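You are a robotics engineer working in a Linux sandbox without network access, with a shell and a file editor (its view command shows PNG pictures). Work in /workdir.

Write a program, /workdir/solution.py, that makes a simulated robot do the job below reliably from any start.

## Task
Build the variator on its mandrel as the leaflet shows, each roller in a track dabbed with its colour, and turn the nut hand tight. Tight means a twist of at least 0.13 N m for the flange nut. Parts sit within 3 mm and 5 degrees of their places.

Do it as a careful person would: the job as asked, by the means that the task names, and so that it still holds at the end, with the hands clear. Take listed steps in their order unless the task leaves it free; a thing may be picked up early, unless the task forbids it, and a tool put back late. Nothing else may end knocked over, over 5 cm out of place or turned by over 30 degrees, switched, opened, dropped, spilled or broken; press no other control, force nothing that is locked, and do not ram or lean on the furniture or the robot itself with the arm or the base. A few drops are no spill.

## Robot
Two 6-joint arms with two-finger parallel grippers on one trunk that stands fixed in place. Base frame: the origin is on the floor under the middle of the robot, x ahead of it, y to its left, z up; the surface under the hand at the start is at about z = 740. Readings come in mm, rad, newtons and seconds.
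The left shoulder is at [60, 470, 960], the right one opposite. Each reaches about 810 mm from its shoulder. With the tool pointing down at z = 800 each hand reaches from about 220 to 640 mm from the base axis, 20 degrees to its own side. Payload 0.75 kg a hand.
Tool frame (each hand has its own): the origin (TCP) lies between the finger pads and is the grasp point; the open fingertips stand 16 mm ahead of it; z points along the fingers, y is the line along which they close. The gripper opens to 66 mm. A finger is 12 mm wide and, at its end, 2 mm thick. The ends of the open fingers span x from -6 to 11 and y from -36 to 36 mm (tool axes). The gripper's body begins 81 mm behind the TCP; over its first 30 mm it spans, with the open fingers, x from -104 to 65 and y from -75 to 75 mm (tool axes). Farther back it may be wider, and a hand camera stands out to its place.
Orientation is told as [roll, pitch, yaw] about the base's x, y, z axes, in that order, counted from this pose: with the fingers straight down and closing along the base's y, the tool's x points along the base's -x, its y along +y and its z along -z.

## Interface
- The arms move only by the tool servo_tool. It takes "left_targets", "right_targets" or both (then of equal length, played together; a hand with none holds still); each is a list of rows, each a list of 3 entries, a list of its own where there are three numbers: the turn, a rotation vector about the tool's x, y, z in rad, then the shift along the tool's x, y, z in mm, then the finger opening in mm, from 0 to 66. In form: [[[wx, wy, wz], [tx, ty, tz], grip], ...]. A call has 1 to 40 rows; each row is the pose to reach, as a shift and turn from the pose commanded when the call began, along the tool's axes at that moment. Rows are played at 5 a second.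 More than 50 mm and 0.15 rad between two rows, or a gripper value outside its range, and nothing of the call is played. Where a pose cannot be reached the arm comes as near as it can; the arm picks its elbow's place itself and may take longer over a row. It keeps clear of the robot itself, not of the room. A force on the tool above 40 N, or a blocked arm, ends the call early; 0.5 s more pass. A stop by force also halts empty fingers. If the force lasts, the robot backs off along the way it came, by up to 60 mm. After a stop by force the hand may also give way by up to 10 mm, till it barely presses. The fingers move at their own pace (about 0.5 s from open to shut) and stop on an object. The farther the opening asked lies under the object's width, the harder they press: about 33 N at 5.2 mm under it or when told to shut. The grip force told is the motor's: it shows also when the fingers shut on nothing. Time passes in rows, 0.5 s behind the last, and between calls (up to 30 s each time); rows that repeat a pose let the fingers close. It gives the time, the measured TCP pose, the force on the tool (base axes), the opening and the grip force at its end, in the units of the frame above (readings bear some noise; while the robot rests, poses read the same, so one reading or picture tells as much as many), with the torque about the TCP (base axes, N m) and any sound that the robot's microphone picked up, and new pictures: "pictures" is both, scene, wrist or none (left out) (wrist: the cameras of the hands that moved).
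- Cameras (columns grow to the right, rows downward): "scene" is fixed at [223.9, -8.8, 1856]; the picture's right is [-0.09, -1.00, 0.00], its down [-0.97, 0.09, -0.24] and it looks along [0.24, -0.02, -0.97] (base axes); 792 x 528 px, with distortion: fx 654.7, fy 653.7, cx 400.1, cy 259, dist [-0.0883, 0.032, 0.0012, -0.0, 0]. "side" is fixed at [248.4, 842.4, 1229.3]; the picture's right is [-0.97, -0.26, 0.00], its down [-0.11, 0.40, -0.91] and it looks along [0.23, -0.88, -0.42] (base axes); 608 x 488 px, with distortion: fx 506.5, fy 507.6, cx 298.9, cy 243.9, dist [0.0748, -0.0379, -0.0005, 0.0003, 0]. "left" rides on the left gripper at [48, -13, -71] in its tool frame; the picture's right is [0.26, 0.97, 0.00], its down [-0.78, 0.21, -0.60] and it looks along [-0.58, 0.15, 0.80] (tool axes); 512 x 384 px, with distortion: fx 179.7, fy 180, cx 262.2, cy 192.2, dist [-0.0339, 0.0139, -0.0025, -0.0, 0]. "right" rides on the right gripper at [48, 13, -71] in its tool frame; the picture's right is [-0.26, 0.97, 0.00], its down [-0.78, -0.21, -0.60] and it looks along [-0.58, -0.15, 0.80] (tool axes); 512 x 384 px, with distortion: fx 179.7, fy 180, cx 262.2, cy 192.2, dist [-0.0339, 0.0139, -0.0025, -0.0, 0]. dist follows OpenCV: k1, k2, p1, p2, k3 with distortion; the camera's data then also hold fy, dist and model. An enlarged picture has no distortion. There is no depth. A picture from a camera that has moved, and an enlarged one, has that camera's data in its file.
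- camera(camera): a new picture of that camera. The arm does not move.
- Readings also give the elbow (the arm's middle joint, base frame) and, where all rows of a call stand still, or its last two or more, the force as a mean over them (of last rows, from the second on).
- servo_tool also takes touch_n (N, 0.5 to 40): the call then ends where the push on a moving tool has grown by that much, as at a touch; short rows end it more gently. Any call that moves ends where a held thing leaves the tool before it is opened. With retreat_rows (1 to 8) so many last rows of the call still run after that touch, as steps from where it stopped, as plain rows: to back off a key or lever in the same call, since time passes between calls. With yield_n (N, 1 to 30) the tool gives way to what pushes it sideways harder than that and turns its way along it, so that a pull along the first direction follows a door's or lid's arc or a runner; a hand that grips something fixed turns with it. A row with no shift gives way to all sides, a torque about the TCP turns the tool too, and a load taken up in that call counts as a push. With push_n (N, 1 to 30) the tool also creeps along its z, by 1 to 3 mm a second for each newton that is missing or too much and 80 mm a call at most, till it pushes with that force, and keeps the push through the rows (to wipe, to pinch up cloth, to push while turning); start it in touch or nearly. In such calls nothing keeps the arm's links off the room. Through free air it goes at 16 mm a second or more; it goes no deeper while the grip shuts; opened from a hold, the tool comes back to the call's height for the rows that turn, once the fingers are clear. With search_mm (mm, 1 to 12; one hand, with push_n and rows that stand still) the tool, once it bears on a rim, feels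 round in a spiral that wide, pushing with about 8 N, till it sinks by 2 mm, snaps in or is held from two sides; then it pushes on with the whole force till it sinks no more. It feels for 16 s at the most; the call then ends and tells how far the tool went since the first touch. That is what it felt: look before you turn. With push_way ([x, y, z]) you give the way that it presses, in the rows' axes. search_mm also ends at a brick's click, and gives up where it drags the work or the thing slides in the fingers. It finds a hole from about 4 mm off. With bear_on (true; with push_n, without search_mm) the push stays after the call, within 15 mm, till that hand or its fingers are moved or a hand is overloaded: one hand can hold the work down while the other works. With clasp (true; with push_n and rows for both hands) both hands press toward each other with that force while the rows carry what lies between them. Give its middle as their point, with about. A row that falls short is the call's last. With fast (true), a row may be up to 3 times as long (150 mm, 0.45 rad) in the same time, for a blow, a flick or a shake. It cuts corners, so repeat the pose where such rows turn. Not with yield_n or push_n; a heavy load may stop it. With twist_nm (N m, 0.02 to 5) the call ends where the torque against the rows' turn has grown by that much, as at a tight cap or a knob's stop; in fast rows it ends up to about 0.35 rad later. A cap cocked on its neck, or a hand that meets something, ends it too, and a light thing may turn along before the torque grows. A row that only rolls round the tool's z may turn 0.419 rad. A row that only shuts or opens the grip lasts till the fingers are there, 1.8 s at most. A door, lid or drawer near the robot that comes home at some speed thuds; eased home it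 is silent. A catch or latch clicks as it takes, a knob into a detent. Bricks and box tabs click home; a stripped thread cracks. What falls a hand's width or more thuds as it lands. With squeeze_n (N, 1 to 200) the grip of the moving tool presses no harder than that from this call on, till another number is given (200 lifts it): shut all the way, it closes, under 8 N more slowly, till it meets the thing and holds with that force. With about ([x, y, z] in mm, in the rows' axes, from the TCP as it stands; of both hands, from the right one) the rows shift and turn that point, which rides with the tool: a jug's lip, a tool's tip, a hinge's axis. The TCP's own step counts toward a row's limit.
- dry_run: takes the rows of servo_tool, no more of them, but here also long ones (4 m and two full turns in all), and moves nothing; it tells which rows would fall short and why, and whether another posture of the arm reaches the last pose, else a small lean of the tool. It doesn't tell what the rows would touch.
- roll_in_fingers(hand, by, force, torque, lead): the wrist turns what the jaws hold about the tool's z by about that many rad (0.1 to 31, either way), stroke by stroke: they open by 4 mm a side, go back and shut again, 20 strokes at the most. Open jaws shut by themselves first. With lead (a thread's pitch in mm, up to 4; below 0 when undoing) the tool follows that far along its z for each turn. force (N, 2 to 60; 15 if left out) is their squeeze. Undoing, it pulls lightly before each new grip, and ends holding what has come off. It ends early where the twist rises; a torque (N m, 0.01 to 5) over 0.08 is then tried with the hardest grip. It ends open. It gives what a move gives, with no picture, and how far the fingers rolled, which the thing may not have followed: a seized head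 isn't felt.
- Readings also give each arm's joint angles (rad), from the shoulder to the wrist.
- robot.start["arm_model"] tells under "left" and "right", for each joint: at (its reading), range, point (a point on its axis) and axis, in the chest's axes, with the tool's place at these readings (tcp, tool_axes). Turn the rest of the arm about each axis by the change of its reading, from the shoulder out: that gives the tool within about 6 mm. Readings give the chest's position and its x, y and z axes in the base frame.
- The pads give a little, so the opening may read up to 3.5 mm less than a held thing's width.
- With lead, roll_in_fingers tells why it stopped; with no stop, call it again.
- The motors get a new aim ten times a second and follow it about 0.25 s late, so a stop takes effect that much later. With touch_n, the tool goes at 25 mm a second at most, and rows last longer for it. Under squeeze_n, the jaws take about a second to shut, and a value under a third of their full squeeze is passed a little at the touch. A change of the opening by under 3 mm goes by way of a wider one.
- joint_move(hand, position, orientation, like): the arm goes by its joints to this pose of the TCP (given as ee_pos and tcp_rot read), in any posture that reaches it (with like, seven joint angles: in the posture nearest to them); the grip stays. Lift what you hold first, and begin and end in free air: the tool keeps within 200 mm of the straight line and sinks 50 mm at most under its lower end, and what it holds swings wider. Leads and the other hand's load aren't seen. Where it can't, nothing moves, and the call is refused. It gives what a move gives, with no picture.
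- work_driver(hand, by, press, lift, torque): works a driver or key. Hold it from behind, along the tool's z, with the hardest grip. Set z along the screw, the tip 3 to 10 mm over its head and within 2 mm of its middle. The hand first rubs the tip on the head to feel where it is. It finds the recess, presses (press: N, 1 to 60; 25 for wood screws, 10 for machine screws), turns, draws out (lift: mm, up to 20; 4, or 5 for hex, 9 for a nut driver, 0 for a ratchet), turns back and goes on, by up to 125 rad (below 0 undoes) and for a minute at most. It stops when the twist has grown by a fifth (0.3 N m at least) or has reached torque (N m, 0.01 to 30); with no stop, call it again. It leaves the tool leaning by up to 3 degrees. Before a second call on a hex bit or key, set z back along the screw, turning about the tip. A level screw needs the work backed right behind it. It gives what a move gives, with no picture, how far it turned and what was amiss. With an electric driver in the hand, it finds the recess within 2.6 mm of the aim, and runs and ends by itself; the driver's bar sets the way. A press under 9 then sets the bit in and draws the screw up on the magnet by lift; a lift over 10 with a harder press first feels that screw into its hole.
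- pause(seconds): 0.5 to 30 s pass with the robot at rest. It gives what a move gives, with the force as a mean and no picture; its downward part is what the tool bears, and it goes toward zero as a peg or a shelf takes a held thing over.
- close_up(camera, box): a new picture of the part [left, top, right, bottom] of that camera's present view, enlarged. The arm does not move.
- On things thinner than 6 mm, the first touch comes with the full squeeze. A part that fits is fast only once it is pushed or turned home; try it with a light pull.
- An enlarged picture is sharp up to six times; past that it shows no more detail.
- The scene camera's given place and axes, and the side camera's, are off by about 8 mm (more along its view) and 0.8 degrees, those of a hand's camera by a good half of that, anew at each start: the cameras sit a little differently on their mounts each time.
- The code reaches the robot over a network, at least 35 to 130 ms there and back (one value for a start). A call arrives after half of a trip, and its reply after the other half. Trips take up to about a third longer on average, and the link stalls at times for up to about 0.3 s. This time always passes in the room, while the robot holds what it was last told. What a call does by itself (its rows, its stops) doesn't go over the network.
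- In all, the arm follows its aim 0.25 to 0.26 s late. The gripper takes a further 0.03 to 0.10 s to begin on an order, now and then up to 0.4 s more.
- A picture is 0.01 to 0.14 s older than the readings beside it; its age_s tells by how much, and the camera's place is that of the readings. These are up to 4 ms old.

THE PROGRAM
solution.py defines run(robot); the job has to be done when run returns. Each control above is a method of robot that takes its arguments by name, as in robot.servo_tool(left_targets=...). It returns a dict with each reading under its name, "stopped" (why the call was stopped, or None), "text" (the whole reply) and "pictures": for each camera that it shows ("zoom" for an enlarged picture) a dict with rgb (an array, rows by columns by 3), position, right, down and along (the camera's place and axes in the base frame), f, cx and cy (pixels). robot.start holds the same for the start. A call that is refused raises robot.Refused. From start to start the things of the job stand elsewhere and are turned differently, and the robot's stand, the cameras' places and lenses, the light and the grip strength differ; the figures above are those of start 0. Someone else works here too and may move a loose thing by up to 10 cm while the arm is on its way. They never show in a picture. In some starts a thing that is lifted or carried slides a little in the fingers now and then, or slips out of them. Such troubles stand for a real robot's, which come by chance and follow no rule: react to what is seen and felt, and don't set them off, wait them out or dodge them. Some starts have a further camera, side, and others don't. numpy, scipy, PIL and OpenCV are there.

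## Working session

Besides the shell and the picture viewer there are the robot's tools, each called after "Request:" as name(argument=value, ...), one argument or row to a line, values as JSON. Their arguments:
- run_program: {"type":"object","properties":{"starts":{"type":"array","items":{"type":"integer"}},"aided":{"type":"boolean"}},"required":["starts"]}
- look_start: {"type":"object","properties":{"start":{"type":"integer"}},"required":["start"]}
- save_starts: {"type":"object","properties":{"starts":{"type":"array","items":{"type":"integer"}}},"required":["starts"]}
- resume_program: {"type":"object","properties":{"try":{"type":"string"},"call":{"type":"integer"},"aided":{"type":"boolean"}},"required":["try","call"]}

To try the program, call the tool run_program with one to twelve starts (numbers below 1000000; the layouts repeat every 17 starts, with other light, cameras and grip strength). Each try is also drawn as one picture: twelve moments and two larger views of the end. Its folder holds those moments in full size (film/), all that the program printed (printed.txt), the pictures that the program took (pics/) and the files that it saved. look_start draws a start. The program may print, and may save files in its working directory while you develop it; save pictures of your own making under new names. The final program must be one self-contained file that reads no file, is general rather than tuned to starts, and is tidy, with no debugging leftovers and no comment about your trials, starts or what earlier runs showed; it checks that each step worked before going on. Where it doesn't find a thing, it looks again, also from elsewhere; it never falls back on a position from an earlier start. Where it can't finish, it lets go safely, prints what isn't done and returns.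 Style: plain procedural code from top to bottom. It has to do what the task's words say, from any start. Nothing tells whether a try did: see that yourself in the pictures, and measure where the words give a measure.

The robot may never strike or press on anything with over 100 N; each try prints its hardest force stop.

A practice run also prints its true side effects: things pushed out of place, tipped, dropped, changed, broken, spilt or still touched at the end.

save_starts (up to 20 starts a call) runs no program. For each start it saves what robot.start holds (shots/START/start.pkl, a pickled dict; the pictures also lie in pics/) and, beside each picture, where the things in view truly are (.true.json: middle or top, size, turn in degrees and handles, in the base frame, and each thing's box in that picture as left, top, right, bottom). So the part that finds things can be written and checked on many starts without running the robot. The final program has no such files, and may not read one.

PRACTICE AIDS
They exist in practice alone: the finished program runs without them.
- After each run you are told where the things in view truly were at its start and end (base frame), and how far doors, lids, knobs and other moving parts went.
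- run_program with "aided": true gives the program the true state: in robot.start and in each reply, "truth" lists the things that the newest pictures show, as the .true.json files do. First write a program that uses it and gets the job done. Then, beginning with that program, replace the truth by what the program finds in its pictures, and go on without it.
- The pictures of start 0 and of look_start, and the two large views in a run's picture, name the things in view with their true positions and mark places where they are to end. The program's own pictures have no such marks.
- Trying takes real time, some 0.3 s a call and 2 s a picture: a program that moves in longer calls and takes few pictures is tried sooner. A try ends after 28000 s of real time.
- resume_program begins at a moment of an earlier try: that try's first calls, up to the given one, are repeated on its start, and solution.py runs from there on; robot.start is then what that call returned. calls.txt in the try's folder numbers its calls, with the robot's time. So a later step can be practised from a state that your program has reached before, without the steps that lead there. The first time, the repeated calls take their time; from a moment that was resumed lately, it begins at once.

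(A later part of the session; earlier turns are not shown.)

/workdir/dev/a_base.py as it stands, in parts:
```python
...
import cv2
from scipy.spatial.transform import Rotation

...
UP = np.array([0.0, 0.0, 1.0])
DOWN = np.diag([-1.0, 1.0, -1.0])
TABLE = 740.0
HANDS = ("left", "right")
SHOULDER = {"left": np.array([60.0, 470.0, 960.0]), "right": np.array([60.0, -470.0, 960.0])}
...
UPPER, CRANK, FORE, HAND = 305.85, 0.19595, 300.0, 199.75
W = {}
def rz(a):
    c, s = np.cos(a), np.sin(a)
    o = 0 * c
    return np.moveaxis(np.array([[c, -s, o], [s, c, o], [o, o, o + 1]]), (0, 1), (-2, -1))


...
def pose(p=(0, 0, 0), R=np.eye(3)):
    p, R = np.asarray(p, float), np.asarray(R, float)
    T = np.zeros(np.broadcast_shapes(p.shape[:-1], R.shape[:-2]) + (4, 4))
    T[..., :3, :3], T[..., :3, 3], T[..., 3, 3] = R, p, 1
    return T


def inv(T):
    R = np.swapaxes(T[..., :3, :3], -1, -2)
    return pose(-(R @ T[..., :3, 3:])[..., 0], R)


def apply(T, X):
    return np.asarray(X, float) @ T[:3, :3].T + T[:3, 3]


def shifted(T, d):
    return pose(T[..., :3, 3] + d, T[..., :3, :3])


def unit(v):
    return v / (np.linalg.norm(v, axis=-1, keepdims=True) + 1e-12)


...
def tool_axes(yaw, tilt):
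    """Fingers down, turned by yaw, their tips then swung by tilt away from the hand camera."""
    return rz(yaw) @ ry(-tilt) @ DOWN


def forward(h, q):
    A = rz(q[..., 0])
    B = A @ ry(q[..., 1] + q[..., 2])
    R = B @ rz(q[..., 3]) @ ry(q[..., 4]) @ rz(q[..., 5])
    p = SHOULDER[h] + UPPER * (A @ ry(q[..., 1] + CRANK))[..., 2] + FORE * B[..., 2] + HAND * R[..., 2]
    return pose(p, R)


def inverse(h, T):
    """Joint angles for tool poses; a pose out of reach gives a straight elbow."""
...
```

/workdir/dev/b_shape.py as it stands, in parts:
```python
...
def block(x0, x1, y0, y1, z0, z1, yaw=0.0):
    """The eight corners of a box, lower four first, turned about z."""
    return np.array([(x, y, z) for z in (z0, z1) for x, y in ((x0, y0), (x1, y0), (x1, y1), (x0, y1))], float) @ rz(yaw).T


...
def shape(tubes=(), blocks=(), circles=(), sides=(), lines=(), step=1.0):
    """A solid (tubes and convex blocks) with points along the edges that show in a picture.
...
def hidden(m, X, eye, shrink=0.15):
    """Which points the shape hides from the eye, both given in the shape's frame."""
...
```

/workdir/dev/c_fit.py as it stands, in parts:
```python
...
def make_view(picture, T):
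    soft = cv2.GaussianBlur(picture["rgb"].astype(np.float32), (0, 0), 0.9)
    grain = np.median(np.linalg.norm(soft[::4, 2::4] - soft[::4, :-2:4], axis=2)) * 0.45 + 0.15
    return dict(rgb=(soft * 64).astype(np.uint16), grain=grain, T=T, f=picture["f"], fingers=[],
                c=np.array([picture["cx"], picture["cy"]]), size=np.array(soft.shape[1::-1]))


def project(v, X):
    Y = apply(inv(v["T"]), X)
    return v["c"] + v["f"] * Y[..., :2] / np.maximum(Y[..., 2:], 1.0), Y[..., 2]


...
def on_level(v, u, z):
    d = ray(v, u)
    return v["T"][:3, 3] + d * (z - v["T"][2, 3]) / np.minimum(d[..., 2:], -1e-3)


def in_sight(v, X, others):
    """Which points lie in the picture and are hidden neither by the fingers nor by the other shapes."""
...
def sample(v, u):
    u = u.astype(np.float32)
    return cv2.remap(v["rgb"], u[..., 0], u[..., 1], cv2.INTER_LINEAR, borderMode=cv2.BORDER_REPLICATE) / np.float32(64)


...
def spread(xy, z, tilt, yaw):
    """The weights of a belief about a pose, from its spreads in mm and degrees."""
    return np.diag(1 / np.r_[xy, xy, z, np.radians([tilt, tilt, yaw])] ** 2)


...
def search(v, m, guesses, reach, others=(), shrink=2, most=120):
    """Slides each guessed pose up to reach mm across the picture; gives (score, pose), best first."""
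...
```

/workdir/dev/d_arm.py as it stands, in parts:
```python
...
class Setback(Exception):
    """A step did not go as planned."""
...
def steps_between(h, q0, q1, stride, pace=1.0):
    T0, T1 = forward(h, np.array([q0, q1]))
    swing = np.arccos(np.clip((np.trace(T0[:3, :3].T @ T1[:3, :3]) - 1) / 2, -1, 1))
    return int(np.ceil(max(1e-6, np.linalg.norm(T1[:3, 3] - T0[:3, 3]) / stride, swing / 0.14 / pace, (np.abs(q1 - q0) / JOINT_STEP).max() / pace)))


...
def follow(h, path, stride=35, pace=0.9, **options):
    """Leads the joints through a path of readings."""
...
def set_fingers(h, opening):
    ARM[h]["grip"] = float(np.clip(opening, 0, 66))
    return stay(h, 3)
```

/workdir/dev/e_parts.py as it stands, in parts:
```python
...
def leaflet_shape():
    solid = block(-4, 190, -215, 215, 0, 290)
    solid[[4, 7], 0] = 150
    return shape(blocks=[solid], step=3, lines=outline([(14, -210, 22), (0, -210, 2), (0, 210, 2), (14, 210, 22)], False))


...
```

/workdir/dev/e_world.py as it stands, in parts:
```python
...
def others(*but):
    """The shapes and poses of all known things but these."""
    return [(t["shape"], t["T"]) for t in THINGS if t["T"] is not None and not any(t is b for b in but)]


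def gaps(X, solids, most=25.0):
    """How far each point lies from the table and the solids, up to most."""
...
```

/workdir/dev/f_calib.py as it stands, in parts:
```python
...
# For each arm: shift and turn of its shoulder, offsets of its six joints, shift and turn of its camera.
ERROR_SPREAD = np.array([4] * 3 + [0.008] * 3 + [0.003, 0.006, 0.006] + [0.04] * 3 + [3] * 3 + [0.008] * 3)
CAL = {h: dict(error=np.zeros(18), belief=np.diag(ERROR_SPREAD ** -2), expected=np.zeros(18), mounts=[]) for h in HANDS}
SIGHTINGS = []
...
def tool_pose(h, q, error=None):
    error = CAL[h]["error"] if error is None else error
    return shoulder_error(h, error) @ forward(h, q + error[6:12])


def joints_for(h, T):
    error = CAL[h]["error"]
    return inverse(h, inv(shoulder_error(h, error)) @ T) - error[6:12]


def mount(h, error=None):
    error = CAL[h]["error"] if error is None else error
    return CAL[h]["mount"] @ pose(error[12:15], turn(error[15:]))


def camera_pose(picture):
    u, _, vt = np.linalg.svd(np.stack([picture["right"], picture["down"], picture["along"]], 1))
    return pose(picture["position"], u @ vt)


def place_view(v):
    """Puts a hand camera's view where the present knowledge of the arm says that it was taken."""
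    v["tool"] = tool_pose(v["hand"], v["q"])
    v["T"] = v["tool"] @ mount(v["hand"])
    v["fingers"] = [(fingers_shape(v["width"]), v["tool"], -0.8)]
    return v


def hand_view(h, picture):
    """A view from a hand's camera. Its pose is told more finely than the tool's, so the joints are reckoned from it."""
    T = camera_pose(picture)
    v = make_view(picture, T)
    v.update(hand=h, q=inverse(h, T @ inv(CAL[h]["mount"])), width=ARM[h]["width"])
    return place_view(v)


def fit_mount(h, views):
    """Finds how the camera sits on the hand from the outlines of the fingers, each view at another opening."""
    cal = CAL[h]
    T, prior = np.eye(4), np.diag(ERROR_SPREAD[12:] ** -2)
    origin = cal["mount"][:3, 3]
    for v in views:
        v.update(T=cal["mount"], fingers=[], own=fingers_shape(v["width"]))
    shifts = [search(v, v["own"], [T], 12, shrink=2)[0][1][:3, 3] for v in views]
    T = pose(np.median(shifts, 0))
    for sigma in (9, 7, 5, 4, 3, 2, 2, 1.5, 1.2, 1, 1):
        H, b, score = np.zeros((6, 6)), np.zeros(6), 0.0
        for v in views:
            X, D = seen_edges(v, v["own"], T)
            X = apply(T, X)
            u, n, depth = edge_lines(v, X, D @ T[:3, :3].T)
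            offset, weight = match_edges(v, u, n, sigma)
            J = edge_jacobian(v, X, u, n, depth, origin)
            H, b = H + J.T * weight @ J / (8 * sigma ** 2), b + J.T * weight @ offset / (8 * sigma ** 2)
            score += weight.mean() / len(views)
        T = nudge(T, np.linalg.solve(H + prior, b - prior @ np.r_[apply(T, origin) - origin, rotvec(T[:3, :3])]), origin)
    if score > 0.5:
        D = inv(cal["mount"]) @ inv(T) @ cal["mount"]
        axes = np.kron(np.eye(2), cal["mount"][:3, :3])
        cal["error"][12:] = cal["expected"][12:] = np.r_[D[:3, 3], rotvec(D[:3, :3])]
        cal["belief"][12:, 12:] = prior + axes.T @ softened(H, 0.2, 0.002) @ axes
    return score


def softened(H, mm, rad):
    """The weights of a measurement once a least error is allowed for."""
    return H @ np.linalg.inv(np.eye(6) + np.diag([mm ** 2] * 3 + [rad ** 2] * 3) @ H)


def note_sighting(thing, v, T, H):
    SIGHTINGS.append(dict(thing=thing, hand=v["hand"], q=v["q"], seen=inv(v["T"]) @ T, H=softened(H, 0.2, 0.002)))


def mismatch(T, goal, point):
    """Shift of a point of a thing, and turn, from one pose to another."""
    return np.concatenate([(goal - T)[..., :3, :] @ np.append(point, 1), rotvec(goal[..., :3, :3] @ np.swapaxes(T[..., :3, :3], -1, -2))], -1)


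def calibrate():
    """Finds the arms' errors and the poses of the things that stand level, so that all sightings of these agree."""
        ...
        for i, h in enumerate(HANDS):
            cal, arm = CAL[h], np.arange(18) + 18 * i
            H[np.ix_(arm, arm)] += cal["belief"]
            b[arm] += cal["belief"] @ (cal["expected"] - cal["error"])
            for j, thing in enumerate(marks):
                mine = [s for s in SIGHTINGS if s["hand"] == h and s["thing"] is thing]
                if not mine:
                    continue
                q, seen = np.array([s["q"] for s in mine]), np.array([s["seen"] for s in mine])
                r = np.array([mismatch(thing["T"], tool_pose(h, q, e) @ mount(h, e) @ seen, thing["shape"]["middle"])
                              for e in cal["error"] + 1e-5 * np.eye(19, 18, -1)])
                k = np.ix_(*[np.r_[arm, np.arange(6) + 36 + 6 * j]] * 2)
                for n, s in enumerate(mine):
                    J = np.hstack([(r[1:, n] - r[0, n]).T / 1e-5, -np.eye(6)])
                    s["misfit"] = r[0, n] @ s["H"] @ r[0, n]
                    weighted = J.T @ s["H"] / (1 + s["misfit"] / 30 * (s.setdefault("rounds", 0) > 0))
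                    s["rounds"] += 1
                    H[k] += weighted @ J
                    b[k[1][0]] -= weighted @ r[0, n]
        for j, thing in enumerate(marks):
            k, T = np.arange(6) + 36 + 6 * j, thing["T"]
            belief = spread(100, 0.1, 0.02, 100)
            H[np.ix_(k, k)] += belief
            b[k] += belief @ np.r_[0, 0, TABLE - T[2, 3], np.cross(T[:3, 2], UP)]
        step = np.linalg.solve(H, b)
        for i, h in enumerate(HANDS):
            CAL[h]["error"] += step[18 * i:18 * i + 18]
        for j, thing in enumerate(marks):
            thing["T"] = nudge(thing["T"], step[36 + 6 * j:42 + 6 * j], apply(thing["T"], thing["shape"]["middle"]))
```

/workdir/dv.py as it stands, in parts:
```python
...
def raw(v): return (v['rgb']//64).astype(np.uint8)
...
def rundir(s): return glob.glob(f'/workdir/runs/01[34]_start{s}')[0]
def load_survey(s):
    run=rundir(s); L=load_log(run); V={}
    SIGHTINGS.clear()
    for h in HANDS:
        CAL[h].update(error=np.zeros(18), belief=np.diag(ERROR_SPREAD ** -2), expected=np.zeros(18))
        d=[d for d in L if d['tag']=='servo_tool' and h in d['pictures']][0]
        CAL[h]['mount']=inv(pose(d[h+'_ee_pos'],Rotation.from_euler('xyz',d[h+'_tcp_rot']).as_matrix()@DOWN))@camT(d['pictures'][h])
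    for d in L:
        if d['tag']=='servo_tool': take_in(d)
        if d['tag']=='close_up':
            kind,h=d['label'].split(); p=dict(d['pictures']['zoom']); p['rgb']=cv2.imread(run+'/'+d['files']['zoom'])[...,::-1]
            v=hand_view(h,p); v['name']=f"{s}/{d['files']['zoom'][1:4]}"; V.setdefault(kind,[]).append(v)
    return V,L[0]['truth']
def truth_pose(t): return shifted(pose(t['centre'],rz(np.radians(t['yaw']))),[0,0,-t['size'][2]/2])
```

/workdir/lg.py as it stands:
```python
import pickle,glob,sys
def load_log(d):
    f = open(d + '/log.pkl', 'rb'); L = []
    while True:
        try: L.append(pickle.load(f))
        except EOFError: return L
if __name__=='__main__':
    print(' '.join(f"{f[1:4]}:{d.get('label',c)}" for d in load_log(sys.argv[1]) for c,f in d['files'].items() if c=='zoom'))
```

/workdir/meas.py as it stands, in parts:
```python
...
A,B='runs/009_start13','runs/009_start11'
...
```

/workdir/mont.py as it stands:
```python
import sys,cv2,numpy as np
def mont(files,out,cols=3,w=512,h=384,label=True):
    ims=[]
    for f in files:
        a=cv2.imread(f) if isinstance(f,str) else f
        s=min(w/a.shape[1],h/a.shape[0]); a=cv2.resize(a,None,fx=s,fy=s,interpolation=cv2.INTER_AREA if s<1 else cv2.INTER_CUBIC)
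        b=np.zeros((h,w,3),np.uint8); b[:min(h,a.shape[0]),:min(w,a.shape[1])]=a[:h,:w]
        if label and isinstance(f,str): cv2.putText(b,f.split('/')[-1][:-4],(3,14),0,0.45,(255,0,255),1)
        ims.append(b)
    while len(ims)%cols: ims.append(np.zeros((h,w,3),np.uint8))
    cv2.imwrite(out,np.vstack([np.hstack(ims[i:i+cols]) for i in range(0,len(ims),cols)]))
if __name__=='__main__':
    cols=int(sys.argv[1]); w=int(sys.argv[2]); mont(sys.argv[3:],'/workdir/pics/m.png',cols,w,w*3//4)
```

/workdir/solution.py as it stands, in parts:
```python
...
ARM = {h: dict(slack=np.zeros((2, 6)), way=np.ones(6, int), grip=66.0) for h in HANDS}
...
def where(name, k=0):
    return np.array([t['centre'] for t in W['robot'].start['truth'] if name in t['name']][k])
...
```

View /workdir/pics/m.png

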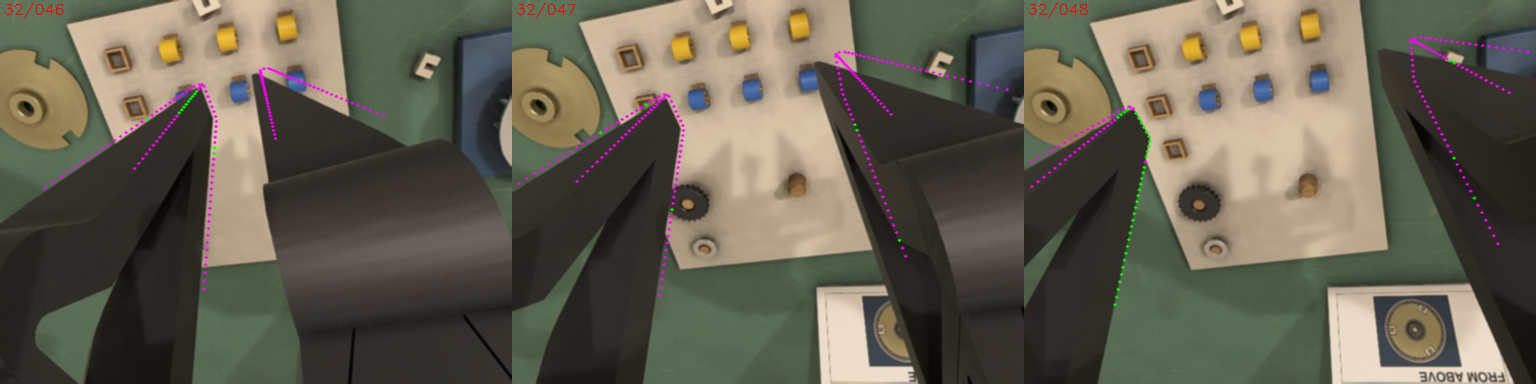

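```bash
cd /workdir; python3 - <<'E'
s=open('dev/f_calib.py').read()
s=s.replace('''    shifts = [search(v, v["own"], [T], 12, shrink=2)[0][1][:3, 3] for v in views]
    T = pose(np.median(shifts, 0))
''','''    tries = [[search(v, v["own"], [pose(depth * cal["mount"][:3, 2])], 12)[0] for v in views] for depth in range(-16, 17, 4)]
    T = pose(np.median([T[:3, 3] for _, T in max(tries, key=lambda found: sum(f[0] for f in found))], 0))
''')
s=s.replace("    T, prior = np.eye(4), np.diag(ERROR_SPREAD[12:] ** -2)\n    origin = cal[\"mount\"][:3, 3]","    prior, origin = np.diag(ERROR_SPREAD[12:] ** -2), cal[\"mount\"][:3, 3]")
s=s.replace("[3] * 3 + [0.008] * 3)","[5] * 3 + [0.008] * 3)")
s=s.replace(", expected=np.zeros(18), mounts=[])",", expected=np.zeros(18), mounts=[])")
s=s.replace('''    if score > 0.5:
        D =''','''    if score > 0.55:
        D =''').replace("    return score\n\n\ndef softened","    return score > 0.55\n\n\ndef softened")
s=s.replace("(1 + s[\"misfit\"] / 30 * (s.setdefault(\"rounds\", 0) > 0))","(1 + s[\"misfit\"] / 30 * (s[\"rounds\"] > 0))")
s=s.replace("H=softened(H, 0.2, 0.002)))","H=softened(H, 0.2, 0.002), rounds=0))")
s=s.replace('''def hand_view(h, picture):''','''def note_mount(h, reply):
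    """Learns where the robot takes the camera to sit on the hand."""
    CAL[h]["mounts"].append(inv(forward(h, ARM[h]["q"])) @ camera_pose(reply["pictures"][h]))
    T = np.mean(CAL[h]["mounts"], 0)
    u, _, vt = np.linalg.svd(T[:3, :3])
    CAL[h]["mount"] = pose(T[:3, 3], u @ vt)


def hand_view(h, picture):''')
s=s.replace('''    v["tool"] = tool_pose(v["hand"], v["q"])''','''    v["q"] = inverse(v["hand"], v["told"] @ inv(CAL[v["hand"]]["mount"]))
    v["tool"] = tool_pose(v["hand"], v["q"])''')
s=s.replace('''    T = camera_pose(picture)
    v = make_view(picture, T)
    v.update(hand=h, q=inverse(h, T @ inv(CAL[h]["mount"])), width=ARM[h]["width"])
    return place_view(v)''','''    return place_view(dict(make_view(picture, None), hand=h, told=camera_pose(picture), width=ARM[h]["width"]))''')
s=s.replace('''hand=v["hand"], q=v["q"], seen''','''hand=v["hand"], told=v["told"], seen''')
s=s.replace('''q, seen = np.array([s["q"] for s in mine]), np.array([s["seen"] for s in mine])''','''q, seen = inverse(h, np.array([s["told"] for s in mine]) @ inv(cal["mount"])), np.array([s["seen"] for s in mine])''')
open('dev/f_calib.py','w').write(s)
E
cat > dev/g_move.py <<'E'


# ---------------------------------------------------------------- keeping clear of things on the way

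PARKED = {h: pose([330, y, 1020], DOWN) for h, y in zip(HANDS, (400, -400))}
BODY = np.array([(x, y, -81, 4) for x in (-22, -11, 0, 11, 22) for y in np.linspace(-76, 76, 13)]
                + [(x, y, -108, 5) for x in (-22, 22) for y in (-76, -50, 50, 76)]
                + [(x, y, z, 5) for x, z in ((45, -83), (54, -77), (62, -70), (69, -82), (55, -93), (34, -90)) for y in (-24, -8, 8, 24)]
                + [(x, y, z, 5) for x, z in ((-99, -102), (-108, -122), (-77, -110), (-55, -119), (-38, -125)) for y in (-22, -7, 7, 22)]
                + [(0, 0, z, 45) for z in (-135, -165, -200)], float)


def hand_points(opening):
    """Points on the hand, each with the gap that it needs."""
    s = np.array([0, 2, 4, 7, 10, 14, 19, 25, 32, 40, 50, 62, 75, 88])[:, None, None, None]
    across, outer, side = np.linspace(0, 1, 5)[:, None, None], np.array([0, 1])[:, None], np.array([-1, 1])
    wide = np.minimum(s, 72)
    x = -1.26 - 0.369 * wide + across * (10 + 0.561 * wide)
    y = side * (opening / 2 - 0.09 + 0.105 * s + outer * np.minimum(1.74 + 0.351 * s, 22))
    return np.vstack([np.stack(np.broadcast_arrays(x, y, 15.19 - s, 0.2 + 0.035 * s), -1).reshape(-1, 4), BODY])


def part_points(part):
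    """Points on a part, in its own frame."""
    return np.vstack([part["shape"]["hull"], part["shape"]["X"][::4]])


def clearance(poses, points, solids):
    """The least gap to spare between points that ride on any of the poses and the things around."""
    poses = np.reshape(poses, (-1, 4, 4))
    X = points[:, :3] @ np.swapaxes(poses[:, :3, :3], 1, 2) + poses[:, None, :3, 3]
    needed = points[:, 3] if points.shape[1] > 3 else np.zeros(len(points))
    return (gaps(X.reshape(-1, 3), solids, 25 + needed.max()).reshape(X.shape[:2]) - needed).min()


def strain(h, T):
    """How awkward tool poses are for an arm; infinite where it does not reach them."""
    q0, q1, q2, q3, q4, q5 = np.moveaxis(joints_for(h, T), -1, 0)
    bend = q2 - CRANK
    ok = (bend > 0.57) & (bend < 2.5) & (np.abs(q0) < 1.9) & (q1 < 1.19) & (np.abs(q3) < 1.9) & (q4 > 0.3) & (q4 < 2.05) & (np.abs(q5) < 2.85)
    cost = 6 * (1 + T[..., 2, 2]) + 6 * np.maximum(0.85 - bend, 0) + 3 * np.maximum(0.6 - q4, 0) + 0.4 * q3 ** 2 + 0.1 * q5 ** 2
    return np.where(ok, cost, np.inf)


def within_reach(h, T):
    """The pose, drawn in toward the shoulder as far as it has to be."""
    wrist = T[:3, 3] - HAND * T[:3, 2] - SHOULDER[h]
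    beyond = np.hypot(*wrist[:2]) - np.sqrt(592 ** 2 - wrist[2] ** 2)
    return shifted(T, -max(beyond, 0) * unit(wrist * [1, 1, 0]))


def plumb(h, T, rise):
    """The joints along the way straight up from a pose."""
    return [joints_for(h, within_reach(h, shifted(T, z * UP))) for z in np.linspace(0, rise, int(abs(rise) / 18) + 2)]


def here(h):
    return tool_pose(h, ARM[h]["q"])


def go(h, path, **options):
    reply = follow(h, path, **options)
    if reply["stopped"]:
        raise Setback(reply["stopped"])
    return reply


def travel(h, T, **options):
    """Up, across and down to a pose, no higher than the things between require."""
    for other in HANDS:
        if other != h and np.linalg.norm(here(other)[:3, 3] - PARKED[other][:3, 3]) > 60:
            carry(other, PARKED[other])
    return carry(h, T, **options)


def carry(h, T, **options):
    start, part = here(h), ARM[h]["held"]
    points, solids = hand_points(ARM[h]["width"]), others(part)
    if part:
        points = np.vstack([points, np.insert(apply(part["in_hand"], part_points(part)), 3, 0, 1)])
    for z in np.arange(max(start[2, 3], T[2, 3]), 1200, 15):
        rise, fall = plumb(h, start, z - start[2, 3]), plumb(h, T, z - T[2, 3])[::-1]
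        across = np.linspace(rise[-1], fall[0], 2 * steps_between(h, rise[-1], fall[0], 30) + 1)
        poses = tool_pose(h, across)
        ends = min(clearance(poses[[0, -1]], points, solids), 12)
        if z > 1020 or (ends > 4 and clearance(poses, points, solids) > ends - 2):
            break
    path = rise[1:] * int(z > start[2, 3] + 2) + fall[:1] + fall[1:] * int(z > T[2, 3] + 2)
    return go(h, path, stride=28 if part else 40, **options)


def settle(h, T, point, near=0.3, tries=4):
    """Brings a point of the tool exactly to where it is at the pose T, if possible without reversing the big joints."""
    weight = 1 / np.array([0.2, 0.2, 0.4, 0.005, 0.005, 0.005])
    for k in range(tries + 1):
        q = ARM[h]["q"]
        miss = mismatch(T, tool_pose(h, q + 1e-4 * np.eye(7, 6, -1)), point)
        off = max(np.hypot(*miss[0, :2]), abs(miss[0, 2]) / 1.6, np.linalg.norm(miss[0, 3:]) / 0.04)
        if off < near or k == tries:
            return off
        J, way = (miss[1:] - miss[0]).T / 1e-4 * weight[:, None], ARM[h]["way"] * [1, 1, 1, 0, 0, 0]
        best = lsq_linear(J, -miss[0] * weight, (np.where(way > 0, 0, -np.inf), np.where(way < 0, 0, np.inf)), method="bvls")
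        go(h, [q + best.x if best.cost < 4 else joints_for(h, T)], stride=8)


# ---------------------------------------------------------------- taking pictures

def zoom(h, box):
    return hand_view(h, W["robot"].close_up(camera=h, box=[int(b) for b in box])["pictures"]["zoom"])


def look(h, X, radius):
    """An enlarged picture of what lies within the radius of a point."""
    lens = W["lens", h]
    u, depth = project(dict(lens, T=here(h) @ mount(h)), np.array(X, float))
    off = (u - lens["c"]) / lens["f"]
    u = lens["c"] + lens["f"] * off * (1 - 0.025 * min(off @ off, 4))
    half = np.clip(lens["f"] * radius / max(depth, radius) * np.sqrt(1 + off @ off), 32, 186) * np.array([4 / 3, 1])
    u = np.clip(u, half + 1, lens["size"] - half - 1)
    return zoom(h, np.r_[u - half, u + half])


def viewpoint(h, X, distance, lowest, earlier=(), spare=20):
    """A pose from which a hand's camera has a good view of a point, unlike the earlier ones: (cost, pose)."""
    facing = np.arctan2(*(X - SHOULDER[h])[1::-1])
    yaw, tilt, far = (a.ravel() for a in np.meshgrid(facing + np.radians(np.arange(-90, 91, 15)), np.radians([-15, 0, 15, 30, 42]), [1, 1.25, 1.6, 2, 2.6]))
    R = tool_axes(yaw, tilt)
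    eye = CAL[h]["mount"][:3, 3]
    sight = R @ unit(np.array([-0.17, -0.006 * eye[1], 1.0]))
    poses = pose(X - sight * (far * distance)[:, None] - R @ eye, R)
    cost = 0.5 * strain(h, poses) + 5 * np.log(far) + 3 * (1 + sight[:, 2]) + np.where(poses[:, 2, 3] < lowest, np.inf, 0)
    for T in earlier:
        cost += 5 * np.exp(-(np.linalg.norm(poses[:, :3, :3] - T[:3, :3], axis=(1, 2)) / 0.9) ** 2)
    points, solids = hand_points(66), others()
    if LEAFLET["T"] is None:
        cost[poses[:, 0, 3] > 560] = np.inf
    ring = X + 14 * np.array([(1, 0, 0), (0, 1, 0), (-1, 0, 0), (0, -1, 0)])
    around = [(m, T) for m, T in solids if np.linalg.norm(apply(T, m["middle"]) - X) > 30]
    best = np.inf, None
    for k in np.argsort(cost):
        if cost[k] >= best[0]:
            break
        if clearance(poses[k], points, solids) > spare:
            blocked = sum(hidden(m, apply(inv(T), ring), apply(inv(T) @ poses[k], eye)) for m, T in around if m["radius"] > 20) > 0
            best = min(best, (cost[k] + 4 * np.mean(blocked), poses[k]), key=lambda b: b[0])
    return best
E
sed -i 's/^from scipy.spatial.transform import Rotation/from scipy.optimize import lsq_linear\nfrom scipy.spatial.transform import Rotation/' dev/a_base.py
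cat > dev/g_survey.py <<'E'


# ---------------------------------------------------------------- a map of the table

MAP = dict(T=pose([520, 50, TABLE + 20009], [[0, -1, 0], [-1, 0, 0], [0, 0, -1]]), f=10000.0, c=np.array([270.0, 165.0]))
SURVEY = dict(left=((350, 380, 0, -5), (380, 190, -20, -10), (490, 420, 10, -5), (510, 160, -40, 5)),
              right=((360, -290, 10, -10), (340, -100, 0, -10), (520, -350, 20, -5), (520, -110, 50, 15)))
TILES = ([85, 0, 285, 150], [240, 0, 440, 150], [85, 115, 285, 265], [240, 115, 440, 265])


def map_of(views):
    """Blends views into one picture of the table from straight above, 2 mm to the pixel."""
    cells = on_level(MAP, np.stack(np.meshgrid(np.arange(0, 544, 4) + 1.5, np.arange(0, 332, 4) + 1.5), -1), TABLE + 9)
    fine = on_level(MAP, np.stack(np.meshgrid(np.arange(544), np.arange(332)), -1), TABLE + 9)
    total, weights = np.zeros((332, 544, 3)), np.zeros((332, 544, 1))
    for v in views:
        seen = in_sight(place_view(v), cells.reshape(-1, 3), []).reshape(cells.shape[:2]).astype(np.uint8)
        inside = np.clip(cv2.distanceTransform(seen, cv2.DIST_L2, 3) - 1, 0, 5) ** 2
        steep = unit(v["T"][:3, 3] - cells)[..., 2].clip(0) ** 16
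        weight = cv2.resize(inside * steep, (544, 332))[..., None]
        total += weight * sample(v, project(v, fine)[0])
        weights += weight
    chart = make_view(dict(rgb=total / (weights + 1e-12), f=MAP["f"], cx=MAP["c"][0], cy=MAP["c"][1]), MAP["T"])
    return dict(chart, points=fine, grain=0.5, covered=weights[..., 0] > 0)


def overview(hands=HANDS):
    """Pictures of the whole table from above."""
    views = []
    for h in hands:
        for x, y, yaw, tilt in SURVEY[h]:
            note_mount(h, travel(h, pose([x, y, 1000], tool_axes(np.radians(yaw), np.radians(tilt))), pictures="wrist"))
            views += [zoom(h, box) for box in TILES]
            if not CAL[h].get("fingers"):
                shots = []
                for opening in (14, 40, 66):
                    set_fingers(h, opening)
                    shots.append(zoom(h, [152, 130, 372, 295]))
                CAL[h]["fingers"] = fit_mount(h, shots)
    return views


def peaks(value, apart, most):
    """The table's points at the highest peaks of a map, at least so many mm apart."""
    value, found = value.astype(np.float32), []
    while len(found) < most and value.max() > 0:
        y, x = np.unravel_index(value.argmax(), value.shape)
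        found.append(on_level(MAP, [x, y], TABLE + 9))
        cv2.circle(value, (int(x), int(y)), int(apart / 2), 0, -1)
    return found


def tint(rgb):
    """Colour without brightness: red against green and blue against green."""
    logs = np.log(np.asarray(rgb, np.float32) + 4)
    return logs[..., [0, 2]] - logs[..., 1:2]


def mat_tint(chart):
    X = chart["points"]
    return np.median(tint(chart["rgb"] / 64)[chart["covered"] & (X[..., 0] > 380) & (np.abs(X[..., 1]) < 450) & (tint(chart["rgb"] / 64)[..., 0] < -0.15)], 0)


def mandrel_spots(chart):
    """Where the map shows the most blue in a ring as large as the mandrel's base."""
    colour = tint(chart["rgb"] / 64)
    blue = (colour[..., 1] > mat_tint(chart)[1] + 0.33) & (colour[..., 0] < -0.1)
    r = np.hypot(*np.mgrid[-45:46, -45:46]) * 2
    share = cv2.filter2D(blue.astype(np.float32), -1, ((r > 50) & (r < 88)).astype(np.float32))
    X = chart["points"]
    return peaks(share * (X[..., 0] > 270) * (X[..., 0] < 740), 120, 3)


def sight_mandrel(v, guesses, reach):
    """Looks for the mandrel in one view; gives its score, pose and weights."""
    m, nearer = MANDREL["shape"], [shifted(T, k * (T[:3, 3] - v["T"][:3, 3])) for T in guesses for k in (-0.05, 0, 0.05)]
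    found = search(v, m, nearer, reach, shrink=4)[:3] + [(0, T) for T in guesses if len(guesses) == 1]
    fits = [fit([v], m, T, spread(10, 10, 4, 5), sigmas=(7, 5, 4, 3, 2, 1.5, 1, 1)) for _, T in found]
    return max([(score * (count > 100), T, H) for T, score, count, H in fits] + [(0, None, None)], key=lambda f: f[0])


def learn_arms(chart):
    """Each hand looks at the mandrel from several sides; this tells both its place and the errors of the arms."""
    spots = mandrel_spots(chart)
    for h in HANDS:
        earlier, good = [], 0
        while good < 4 and len(earlier) < 9:
            known = MANDREL["T"] is not None
            X = MANDREL["T"][:3, 3] + 45 * UP if known else spots[len(earlier) // 2 % len(spots)] + 35 * UP
            _, T = viewpoint(h, X, 235, 850 if good > 1 else 935, earlier, spare=20 if good > 1 else 40)
            earlier.append(T)
            note_mount(h, travel(h, T, pictures="wrist"))
            v = look(h, X, 105 if good else 150)
            guesses = [MANDREL["T"]] if known else [pose(X - 44 * UP, rz(a)) for a in np.radians(np.arange(0, 180, 10))]
            score, T, H = sight_mandrel(v, guesses, 30 if good > 1 else 75)
            note("mandrel", v, [(MANDREL["shape"], T)], score)
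            if score > 0.5:
                MANDREL["T"] = MANDREL["T"] if known else T
                note_sighting(MANDREL, v, T, H)
                calibrate()
                good += 1
        if good < 2:
            raise Setback("the mandrel was not found")


def find_boards(views):
    """Finds the boards and the leaflet; the boards' edges also refine what is known of the arms."""
    chart = map_of(views)
    yaws = np.radians(np.arange(-21, 22, 3))
    for h, y in zip(HANDS, (330, -210)):
        board = BOARDS[h]
        T = search(chart, board["shape"], [pose([500, y, TABLE], rz(a)) for a in yaws], 170, shrink=1, most=200)[0][1]
        board["T"] = fit([chart], board["shape"], T, spread(10, 0.01, 0.01, 5), sigmas=(3, 2, 1.5, 1))[0]
        for v in views:
            T, score, count, H = fit([v], board["shape"], board["T"], spread(4, 4, 0.7, 1), others(board), sigmas=(3, 2, 1.5, 1))
            if score > 0.6 and count > 60:
                note_sighting(board, v, T, H)
    calibrate()
    chart = map_of(views)
    LEAFLET["T"] = search(chart, LEAFLET["shape"], [pose([720, 60, TABLE], rz(a)) for a in np.radians(np.arange(-22, 23, 2))], 150, shrink=1, most=200)[0][1]
    return chart
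E
cat >> dv.py <<'E'
def note(*a,**k): pass
E
cat > s10.py <<'E'
from dv import *
ims=[]
for s in map(int,sys.argv[1:]):
    V,truth=load_survey(s); t0=time.process_time()
    for t in THINGS[1:]: t['T']=None
    ok=[fit_mount(h,[v for v in V['fingers'] if v['hand']==h]) for h in HANDS]
    T0=truth_pose([t for t in truth if 'mandrel' in t['name']][0])
    sp=mandrel_spots(map_of(V['survey'])); S=[]
    for v in V['mandrel']:
        place_view(v); known=MANDREL['T'] is not None
        score,T,H=sight_mandrel(v,[MANDREL['T']] if known else [pose(sp[0]-9*UP,rz(a)) for a in np.radians(np.arange(0,180,10))],75)
        S.append(score)
        if score>0.5:
            MANDREL['T']=MANDREL['T'] if known else T
            note_sighting(MANDREL,v,T,H); calibrate()
    e0={h:CAL[h]['error'].copy() for h in HANDS}; M0=MANDREL['T'].copy()
    chart=find_boards(V['survey'])
    print(s,ok,(sp[0]-T0[:3,3])[:2].round(),np.round(S,2),'misfit',np.round([x['misfit'] for x in SIGHTINGS]).astype(int).tolist(),round(time.process_time()-t0,1))
    v=V['mandrel'][0]
    print('    dM',(MANDREL['T']-M0)[:3,3],[ (tool_pose(h,q)-tool_pose(h,q,e0[h]))[:3,3] for h in HANDS for q in [inverse(h,pose([450,300 if h=='left' else -250,770],DOWN))]])
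    pickle.dump((CAL,[t['T'] for t in THINGS]),open(rundir(s)+'/cal2.pkl','wb'))
E
python3 s10.py $(seq 17 33)
```

```text
Traceback (most recent call last):
  File "/workdir/s10.py", line 17, in <module>
    chart=find_boards(V['survey'])
  File "dev/g_survey.py", line 120, in find_boards
    LEAFLET["T"] = search(chart, LEAFLET["shape"], [pose([720, 60, TABLE], rz(a)) for a in np.radians(np.arange(-22, 23, 2))], 150, shrink=1, most=200)[0][1]
                   ~~~~~~~~~~~~~~~~~~~~~~~~~~~~~~~~~~~~~~~~~~~~~~~~~~~~~~~~~~~~~~~~~~~~~~~~~~~~~~~~~~~~~~~~~~~~~~~~~~~~~~~~~~~~~~~~~~~~~~~~~~~~~~~~~~~~^^^
IndexError: list index out of range
```

```bash
cd /workdir; sed -i 's/solid = block(-4, 190, -215, 215, 0, 290)/solid = block(0, 190, -209, 209, 0, 290)/' dev/e_parts.py; python3 s10.py $(seq 17 33)
```

```text
17 [np.True_, np.True_] [-5. -8.] [0.76 0.82 0.67 0.76 0.73 0.67 0.76 0.78] misfit [4, 16, 9, 5, 6, 3, 6, 5, 2, 2, 0, 2, 3, 5, 12, 1, 1, 1, 2, 2, 0, 5] 2.6
    dM [ 0.43 -0.06  0.2 ] [array([-0.12, -0.2 ,  1.46]), array([-0.43, -0.17,  1.52])]
18 [np.True_, np.True_] [ 10. -22.] [0.81 0.8  0.84 0.77 0.33 0.82 0.83 0.81] misfit [4, 6, 7, 8, 4, 5, 3, 61, 11, 6, 18, 23, 5, 41, 2, 6, 3, 4, 4, 43, 11, 18, 82, 3] 2.2
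    dM [0.55 0.12 0.03] [array([ 0.61, -0.11,  0.71]), array([ 1.04, -0.52, -0.19])]
19 [np.True_, np.True_] [6. 4.] [0.77 0.78 0.84 0.74 0.76 0.76 0.73 0.74] misfit [13, 7, 2, 8, 6, 5, 4, 3, 1, 1, 7, 5, 5, 2, 1, 0, 3, 2, 1, 0] 2.2
    dM [-0.24  0.15  0.19] [array([-0.03,  0.46,  1.83]), array([ 0.33, -0.2 ,  1.72])]
20 [np.True_, np.True_] [0. 0.] [0.79 0.8  0.83 0.72 0.83 0.79 0.74 0.81] misfit [2, 3, 3, 3, 6, 7, 1, 6, 10, 3, 3, 5, 4, 53, 2, 1, 2, 3, 3, 1, 5, 6, 6] 2.3
    dM [1.18 0.79 0.16] [array([0.61, 1.26, 1.09]), array([ 0.75, -0.38,  1.71])]
21 [np.True_, np.True_] [ 1. -3.] [0.83 0.8  0.79 0.75 0.81 0.78 0.76 0.81] misfit [12, 4, 7, 21, 5, 8, 3, 5, 0, 7, 2, 1, 2, 3, 9, 2, 10, 4, 35, 1, 2, 3, 4, 1, 0, 2, 1, 3] 2.3
    dM [0.44 0.42 0.29] [array([-0.4 ,  0.42,  2.16]), array([-0.39,  0.36,  1.94])]
22 [np.True_, np.True_] [  2. -13.] [0.75 0.77 0.7  0.7  0.77 0.74 0.77 0.8 ] misfit [4, 5, 2, 4, 4, 10, 6, 11, 19, 28, 5, 6, 0, 2, 3, 2, 5, 3, 2, 1, 3] 2.2
    dM [-1.21 -0.53  0.14] [array([-0.45, -0.11,  1.13]), array([-1.4 , -0.05,  1.26])]
23 [np.True_, np.True_] [23. 13.] [0.56 0.5  0.52 0.45 0.64 0.56 0.58 0.48] misfit [14, 8, 158, 29, 58, 57, 35, 7, 0, 32, 106, 30, 27, 3, 0, 9, 4, 3, 1, 1] 2.3
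    dM [-0.08  0.23  0.04] [array([-0.48, -0.19,  0.17]), array([0.44, 0.02, 2.23])]
24 [np.True_, np.True_] [15.  7.] [0.78 0.79 0.74 0.77 0.79 0.78 0.73 0.76] misfit [12, 1, 8, 10, 7, 10, 3, 4, 0, 1, 1, 2, 5, 10, 30, 0, 0, 1, 2, 5, 2, 0, 5] 2.2
    dM [ 0.69 -0.07  0.26] [array([0.46, 0.1 , 2.31]), array([ 0.15, -0.44,  2.4 ])]
25 [np.True_, np.True_] [-3.  2.] [0.78 0.78 0.83 0.74 0.81 0.79 0.8  0.84] misfit [8, 14, 2, 9, 6, 7, 2, 3, 8, 8, 2, 2, 132, 9, 13, 0, 8, 4, 1, 4, 7, 74, 7, 3] 2.2
    dM [0.09 0.81 0.14] [array([-0.66,  0.98,  1.79]), array([0.79, 0.15, 2.23])]
26 [np.True_, np.True_] [-6. -8.] [0.79 0.78 0.77 0.76 0.8  0.81 0.81 0.79] misfit [7, 8, 6, 6, 2, 3, 2, 4, 0, 0, 1, 3, 4, 2, 9, 9, 3, 0, 3, 1, 7, 4, 6] 2.2
    dM [0.18 0.08 0.3 ] [array([-0.17,  0.01,  1.66]), array([-0.39, -0.01,  1.56])]
27 [np.True_, np.True_] [-20.  -2.] [0.74 0.65 0.81 0.72 0.78 0.77 0.69 0.79] misfit [4, 37, 7, 19, 5, 6, 2, 1, 4, 2, 1, 4, 180, 3, 4, 1, 1, 2, 1, 2, 1, 6] 2.2
    dM [ 0.05 -0.21  0.17] [array([0.64, 0.16, 1.69]), array([-0.54, -0.29,  2.13])]
28 [np.True_, np.True_] [16.  5.] [0.59 0.74 0.79 0.77 0.77 0.76 0.73 0.75] misfit [46, 14, 18, 15, 5, 4, 3, 9, 65, 3, 1, 1, 2, 12, 2, 7, 1, 1, 1, 22, 1, 7, 1, 1, 0, 6] 2.2
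    dM [ 2.56 -0.47  0.18] [array([1.86, 0.11, 0.84]), array([ 0.43, -0.57,  1.51])]
29 [np.True_, np.True_] [-16.  -5.] [0.45 0.73 0.8  0.7  0.78 0.75 0.74 0.72] misfit [2, 8, 7, 6, 9, 2, 6, 20, 51, 3, 6, 78, 1, 1, 2, 3, 2, 4, 1, 1, 2] 2.2
    dM [-0.97 -0.21  0.11] [array([ 1.21, -0.2 ,  1.92]), array([ 0.03, -0.16,  2.28])]
30 [np.True_, np.True_] [0. 8.] [0.75 0.81 0.84 0.7  0.8  0.84 0.82 0.82] misfit [6, 4, 5, 4, 3, 6, 4, 10, 6, 12, 4, 65, 47, 0, 3, 1, 2, 2, 2, 3, 1, 1] 2.2
    dM [0.46 0.14 0.17] [array([0.5 , 0.28, 1.21]), array([ 0.34, -0.05,  1.68])]
31 [np.True_, np.True_] [ 0. -8.] [0.8  0.78 0.75 0.7  0.77 0.81 0.76 0.73] misfit [4, 9, 4, 6, 5, 8, 3, 2, 1, 3, 0, 1, 1, 8, 7, 7, 4, 1, 9, 1, 1, 5, 1, 0, 1, 2] 2.2
    dM [-0.61 -0.07  0.27] [array([-0.68,  0.29,  1.66]), array([-0.88, -0.23,  0.8 ])]
32 [np.True_, np.True_] [17. 12.] [0.79 0.8  0.83 0.75 0.8  0.83 0.82 0.79] misfit [7, 3, 1, 10, 3, 3, 2, 5, 4, 1, 6, 3, 1, 1, 0, 5, 2, 1, 2, 1, 2, 16] 2.3
    dM [0.31 0.27 0.19] [array([0.09, 0.42, 1.53]), array([ 0.07, -0.14,  1.69])]
33 [np.True_, np.True_] [1. 5.] [0.79 0.8  0.75 0.79 0.72 0.75 0.77 0.76] misfit [4, 6, 4, 3, 6, 3, 2, 10, 1, 2, 4, 5, 25, 6, 0, 1, 1, 0, 6, 1, 0] 2.3
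    dM [-0.53  0.05  0.21] [array([-0.37,  0.09,  1.68]), array([-0.93, -0.07,  0.68])]
```

```bash
cd /workdir; sed -e 's/belief = spread(100, 0.1, 0.02, 100)/belief = spread(100, 10 if thing is MANDREL and len(marks) > 1 else 0.1, 0.02, 100)/' dev/f_calib.py > /tmp/fc.py
cat > s11.py <<'E'
from dv import *
exec(open('/tmp/fc.py').read().split('def calibrate')[1].join(['def calibrate','']))
import dv; dv.calibrate=calibrate
for s in map(int,sys.argv[1:]):
    V,truth=load_survey(s)
    for t in THINGS[1:]: t['T']=None
    ok=[fit_mount(h,[v for v in V['fingers'] if v['hand']==h]) for h in HANDS]
    MANDREL['T']=truth_pose([t for t in truth if 'mandrel' in t['name']][0])
    for v in V['mandrel']:
        place_view(v); score,T,H=sight_mandrel(v,[MANDREL['T']],75)
        if score>0.6: note_sighting(MANDREL,v,T,H); calibrate()
    chart=find_boards(V['survey']); calibrate(); calibrate()
    # heights of single features
    vs=[place_view(v) for v in V['mandrel']]; M=MANDREL['T']; out=[]
    b=block(-75,75,-65,65,0,12.46)
    for m in (shape(blocks=[b],lines=b[BLOCK_EDGES[4:8]],step=2),shape(blocks=[b],lines=b[BLOCK_EDGES[:4]],step=2),shape(tubes=[(0,59,45.5,47.8)],circles=[(59.16,47.89)],step=2),shape(tubes=[(0,4,130,137)],circles=[(4.9,137.5)],step=.5)):
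        T,sc,n,H=fit(vs,m,M,spread(1,5,.01,.01),[(MANDREL['shape'],M)],sigmas=(3,2,1.5,1,1)); out.append((round(T[2,3]-740,2),round(sc,2)))
    print(s,round(M[2,3]-740,2),np.array(out).ravel(),np.median([x['misfit'] for x in SIGHTINGS]).round(1))
E
python3 s11.py 17 19 20 21 22 24 25 26 30 31 32 33
```

```text
17 2.3 [2.45 0.66 3.32 0.56 2.25 0.93 0.72 0.  ] 1.0
19 2.42 [2.64 0.71 3.08 0.73 2.4  0.95 0.49 0.  ] 0.9
20 2.13 [ 2.19  0.73  2.36  0.73  2.1   0.94 -0.2   0.  ] 1.7
21 2.59 [2.66 0.74 2.73 0.66 2.59 0.93 1.59 0.32] 1.1
22 2.35 [2.45 0.64 3.02 0.56 2.36 0.92 0.14 0.  ] 1.0
24 3.02 [3.31 0.7  3.06 0.66 3.03 0.96 0.79 0.  ] 0.6
25 1.83 [ 2.07  0.72  1.65  0.69  1.77  0.95 -0.61  0.  ] 3.4
26 2.6 [2.73 0.72 3.   0.8  2.62 0.96 0.41 0.13] 0.9
30 2.06 [ 2.16  0.7  -0.3   0.64  2.02  0.93 -0.2   0.  ] 2.3
31 2.18 [2.35 0.69 2.5  0.69 2.17 0.95 0.85 0.19] 0.9
32 2.35 [2.28 0.74 2.85 0.65 2.49 0.92 0.2  0.  ] 1.0
33 2.74 [2.85 0.68 2.66 0.62 2.71 0.93 0.64 0.  ] 1.1
```

```bash
cd /workdir; cat old/m5.py | head -40; cat > s12.py <<'E'
from dv import *
ims=[]
for s in (19,21,26):
    V,truth=load_survey(s); C,Ts=pickle.load(open(rundir(s)+'/cal2.pkl','rb')); CAL.update(C); M=Ts[1]
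    for v in V['mandrel'][:4]:
        place_view(v); M1=fit([v],MANDREL['shape'],M,spread(2,2,.3,1))[0]
        u,d=project(v,apply(M1,[0,0,126])); k=300/(44*v['f']/d); A=np.array([[k,0,150-k*u[0]],[0,k,150-k*u[1]]])
        im=cv2.warpAffine(np.ascontiguousarray(raw(v)[...,::-1]),A,(300,300),flags=cv2.INTER_CUBIC)
        a=np.arange(24)*np.pi/12
        for r,z in ((4.9,137.5),(7,121.5)):
            for p in project(v,apply(M1,np.stack([r*np.cos(a),r*np.sin(a),z+0*a],1)))[0]: cv2.circle(im,tuple((A@[*p,1]).round().astype(int)),1,(0,0,255),-1)
        ims.append(im)
mont(ims,'pics/m.png',6,300,300)
E
python3 s12.py; cp pics/m.png pics/m1.png; python3 mont.py 4 450 runs/009_start13/v028* runs/009_start11/v022* runs/009_start13/v024* runs/009_start13/v026*; python3 -c "
import cv2,numpy as np
cv2.imwrite('/workdir/pics/m.png',np.vstack([cv2.imread('/workdir/pics/m1.png'),cv2.imread('/workdir/pics/m.png')]))"
```

```text
from meas import *
ims=[]
def gear(p):
    lines=[]; N=p_n
    for k in range(N):
        for z in (p['zt'],p['zb']): lines+=outline(np.array([(p['rr'],-p['wr'],z),(p['R'],-p['wt'],z),(p['R'],p['wt'],z),(p['rr'],p['wr'],z)])@rz(k*2*np.pi/N).T,False)
    return shape(tubes=[(p['rb'],p['rr'],0,p['h'])],blocks=[block(17,p['R']-.3,-p['wt'],p['wt'],p['zb'],p['zt'],k*2*np.pi/N) for k in range(N)],circles=[(p['rc'],p['h']),(p['rb'],p['h'])],lines=lines,step=0.7)
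gear.p=dict(R=20.5,rr=18.4,rc=18,wr=1.7,wt=0.7,zt=6.5,zb=0.5,h=7,rb=8)
def nut(p):
    a=p['af']; e=a/np.sqrt(3); H=[(2*e*np.cos(t),2*e*np.sin(t)) for t in np.arange(6)*np.pi/3+np.pi/6]
    lines=outline([(*u,p['h']) for u in H])+outline([(*u,p['f']) for u in H])+[((*u,p['f']),(*u,p['h'])) for u in H]
    return shape(tubes=[(p['rb'],p['R'],0,p['f'])],blocks=[block(p['rb'],a,-e,e,p['f'],p['h'],k*np.pi/3) for k in range(6)],circles=[(p['R'],0),(p['R'],p['f']),(p['rb'],p['h'])],lines=lines,step=0.7)
nut.p=dict(af=8.5,h=12,f=2,R=11.5,rb=6)
def slider(p):
    lines=[];bl=[]
    for x0,x1,w,z0,z1 in ((p['x0'],p['x1'],p['W'],p['zc'],p['h']),(p['u0'],p['u1'],p['w'],0,p['zc'])):
        U=[(x0,-w),(x1,-w),(x1,-p['s']),(p['xs'],-p['s']),(p['xs'],p['s']),(x1,p['s']),(x1,w),(x0,w)]
        lines+=outline([(*u,z0) for u in U])+outline([(*u,z1) for u in U])*int(z1==p['h'])+[((*u,z0),(*u,z1)) for u in U]
        bl+=[block(x0,p['xs'],-w,w,z0,z1),block(x0,x1,p['s'],w,z0,z1),block(x0,x1,-w,-p['s'],z0,z1)]
    return shape(blocks=bl,lines=lines,step=0.7)
slider.p=dict(x0=-6.5,x1=6.5,W=9,zc=7,h=15,u0=-4.5,u1=6.5,w=6,s=2.3,xs=-1)
def roller(p):
    return shape(tubes=[(p['rb'],p['R'],-p['h'],p['h'])],circles=[(r,s*z) for s in(-1,1) for r,z in ((p['R'],p['hc']),(p['rb'],p['h']),(p['rc'],p['h']))],sides=[(p['R'],-p['hc'],p['hc'])],step=0.7)
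roller.p=dict(R=9,h=7,hc=6.5,rb=3,rc=6.2)
def mandrel(p):
    b=block(-75,75,-65,65,0,p['hb'])
    return shape(tubes=[(0,p['R'],p['z0'],p['z1']),(0,40,p['z1'],p['z1']+3),(0,22,p['z1'],p['z1']+6),(0,p['rs'],50,p['zs']),(0,5,120,p['zt']),(0,48,p['hb']+12,p['z0'])],blocks=[b],
      circles=[(p['R'],p['z1']),(p['R'],p['z0']),(p['rs'],p['zc']),(p['rs'],p['zs']),(p['rt'],p['zt'])],sides=[(p['rs'],p['zc'],p['zs']),(p['rth'],p['zs']+2,p['zt']-1)],lines=b[BLOCK_EDGES],step=1.5)
mandrel.p=dict(hb=12.5,R=59,z0=45.6,z1=47.9,zc=57,zs=122.4,zt=137.5,rs=7,rt=5.0,rth=5.9)
if __name__=='__main__':
  for p_n in (24,26):
    print('gear',p_n); o=multi(gear,A,[60,62,21],(475,-310),755,np.arange(5)*72/p_n)+multi(gear,B,[50,52],(548,-256),755,np.arange(5)*72/p_n)
    g=dict(gear.p); m=adjust(gear,o,fixed=('R',),sigmas=(3,2,2,1.5,1.2,1,1),belief=spread(10,10,1,1)); gear.p=g; ims+=[draw(v,[(m,T)]) for v,T in (o[1],)]
  print('nut'); o=multi(nut,A,[52,54,19],(522,326),749,range(0,60,10))
  m=adjust(nut,o,fixed=('af',),sigmas=(4,3,3,2,2,1.5,1.2,1,1),belief=spread(10,10,1,10)); ims+=[draw(v,[(m,T)]) for v,T in o[:2]]
  o=setup(mandrel,A,[12,18,24,26,28],(358,22),740,[1])+setup(mandrel,B,[6,12,18,20],(466,61),740,[-17])
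  m=adjust(mandrel,o); ims+=[draw(v,[(m,T)]) for v,T in (o[1],o[3],o[4],o[6])]
  mont(ims,'pics/m.png',4,500,375)
```

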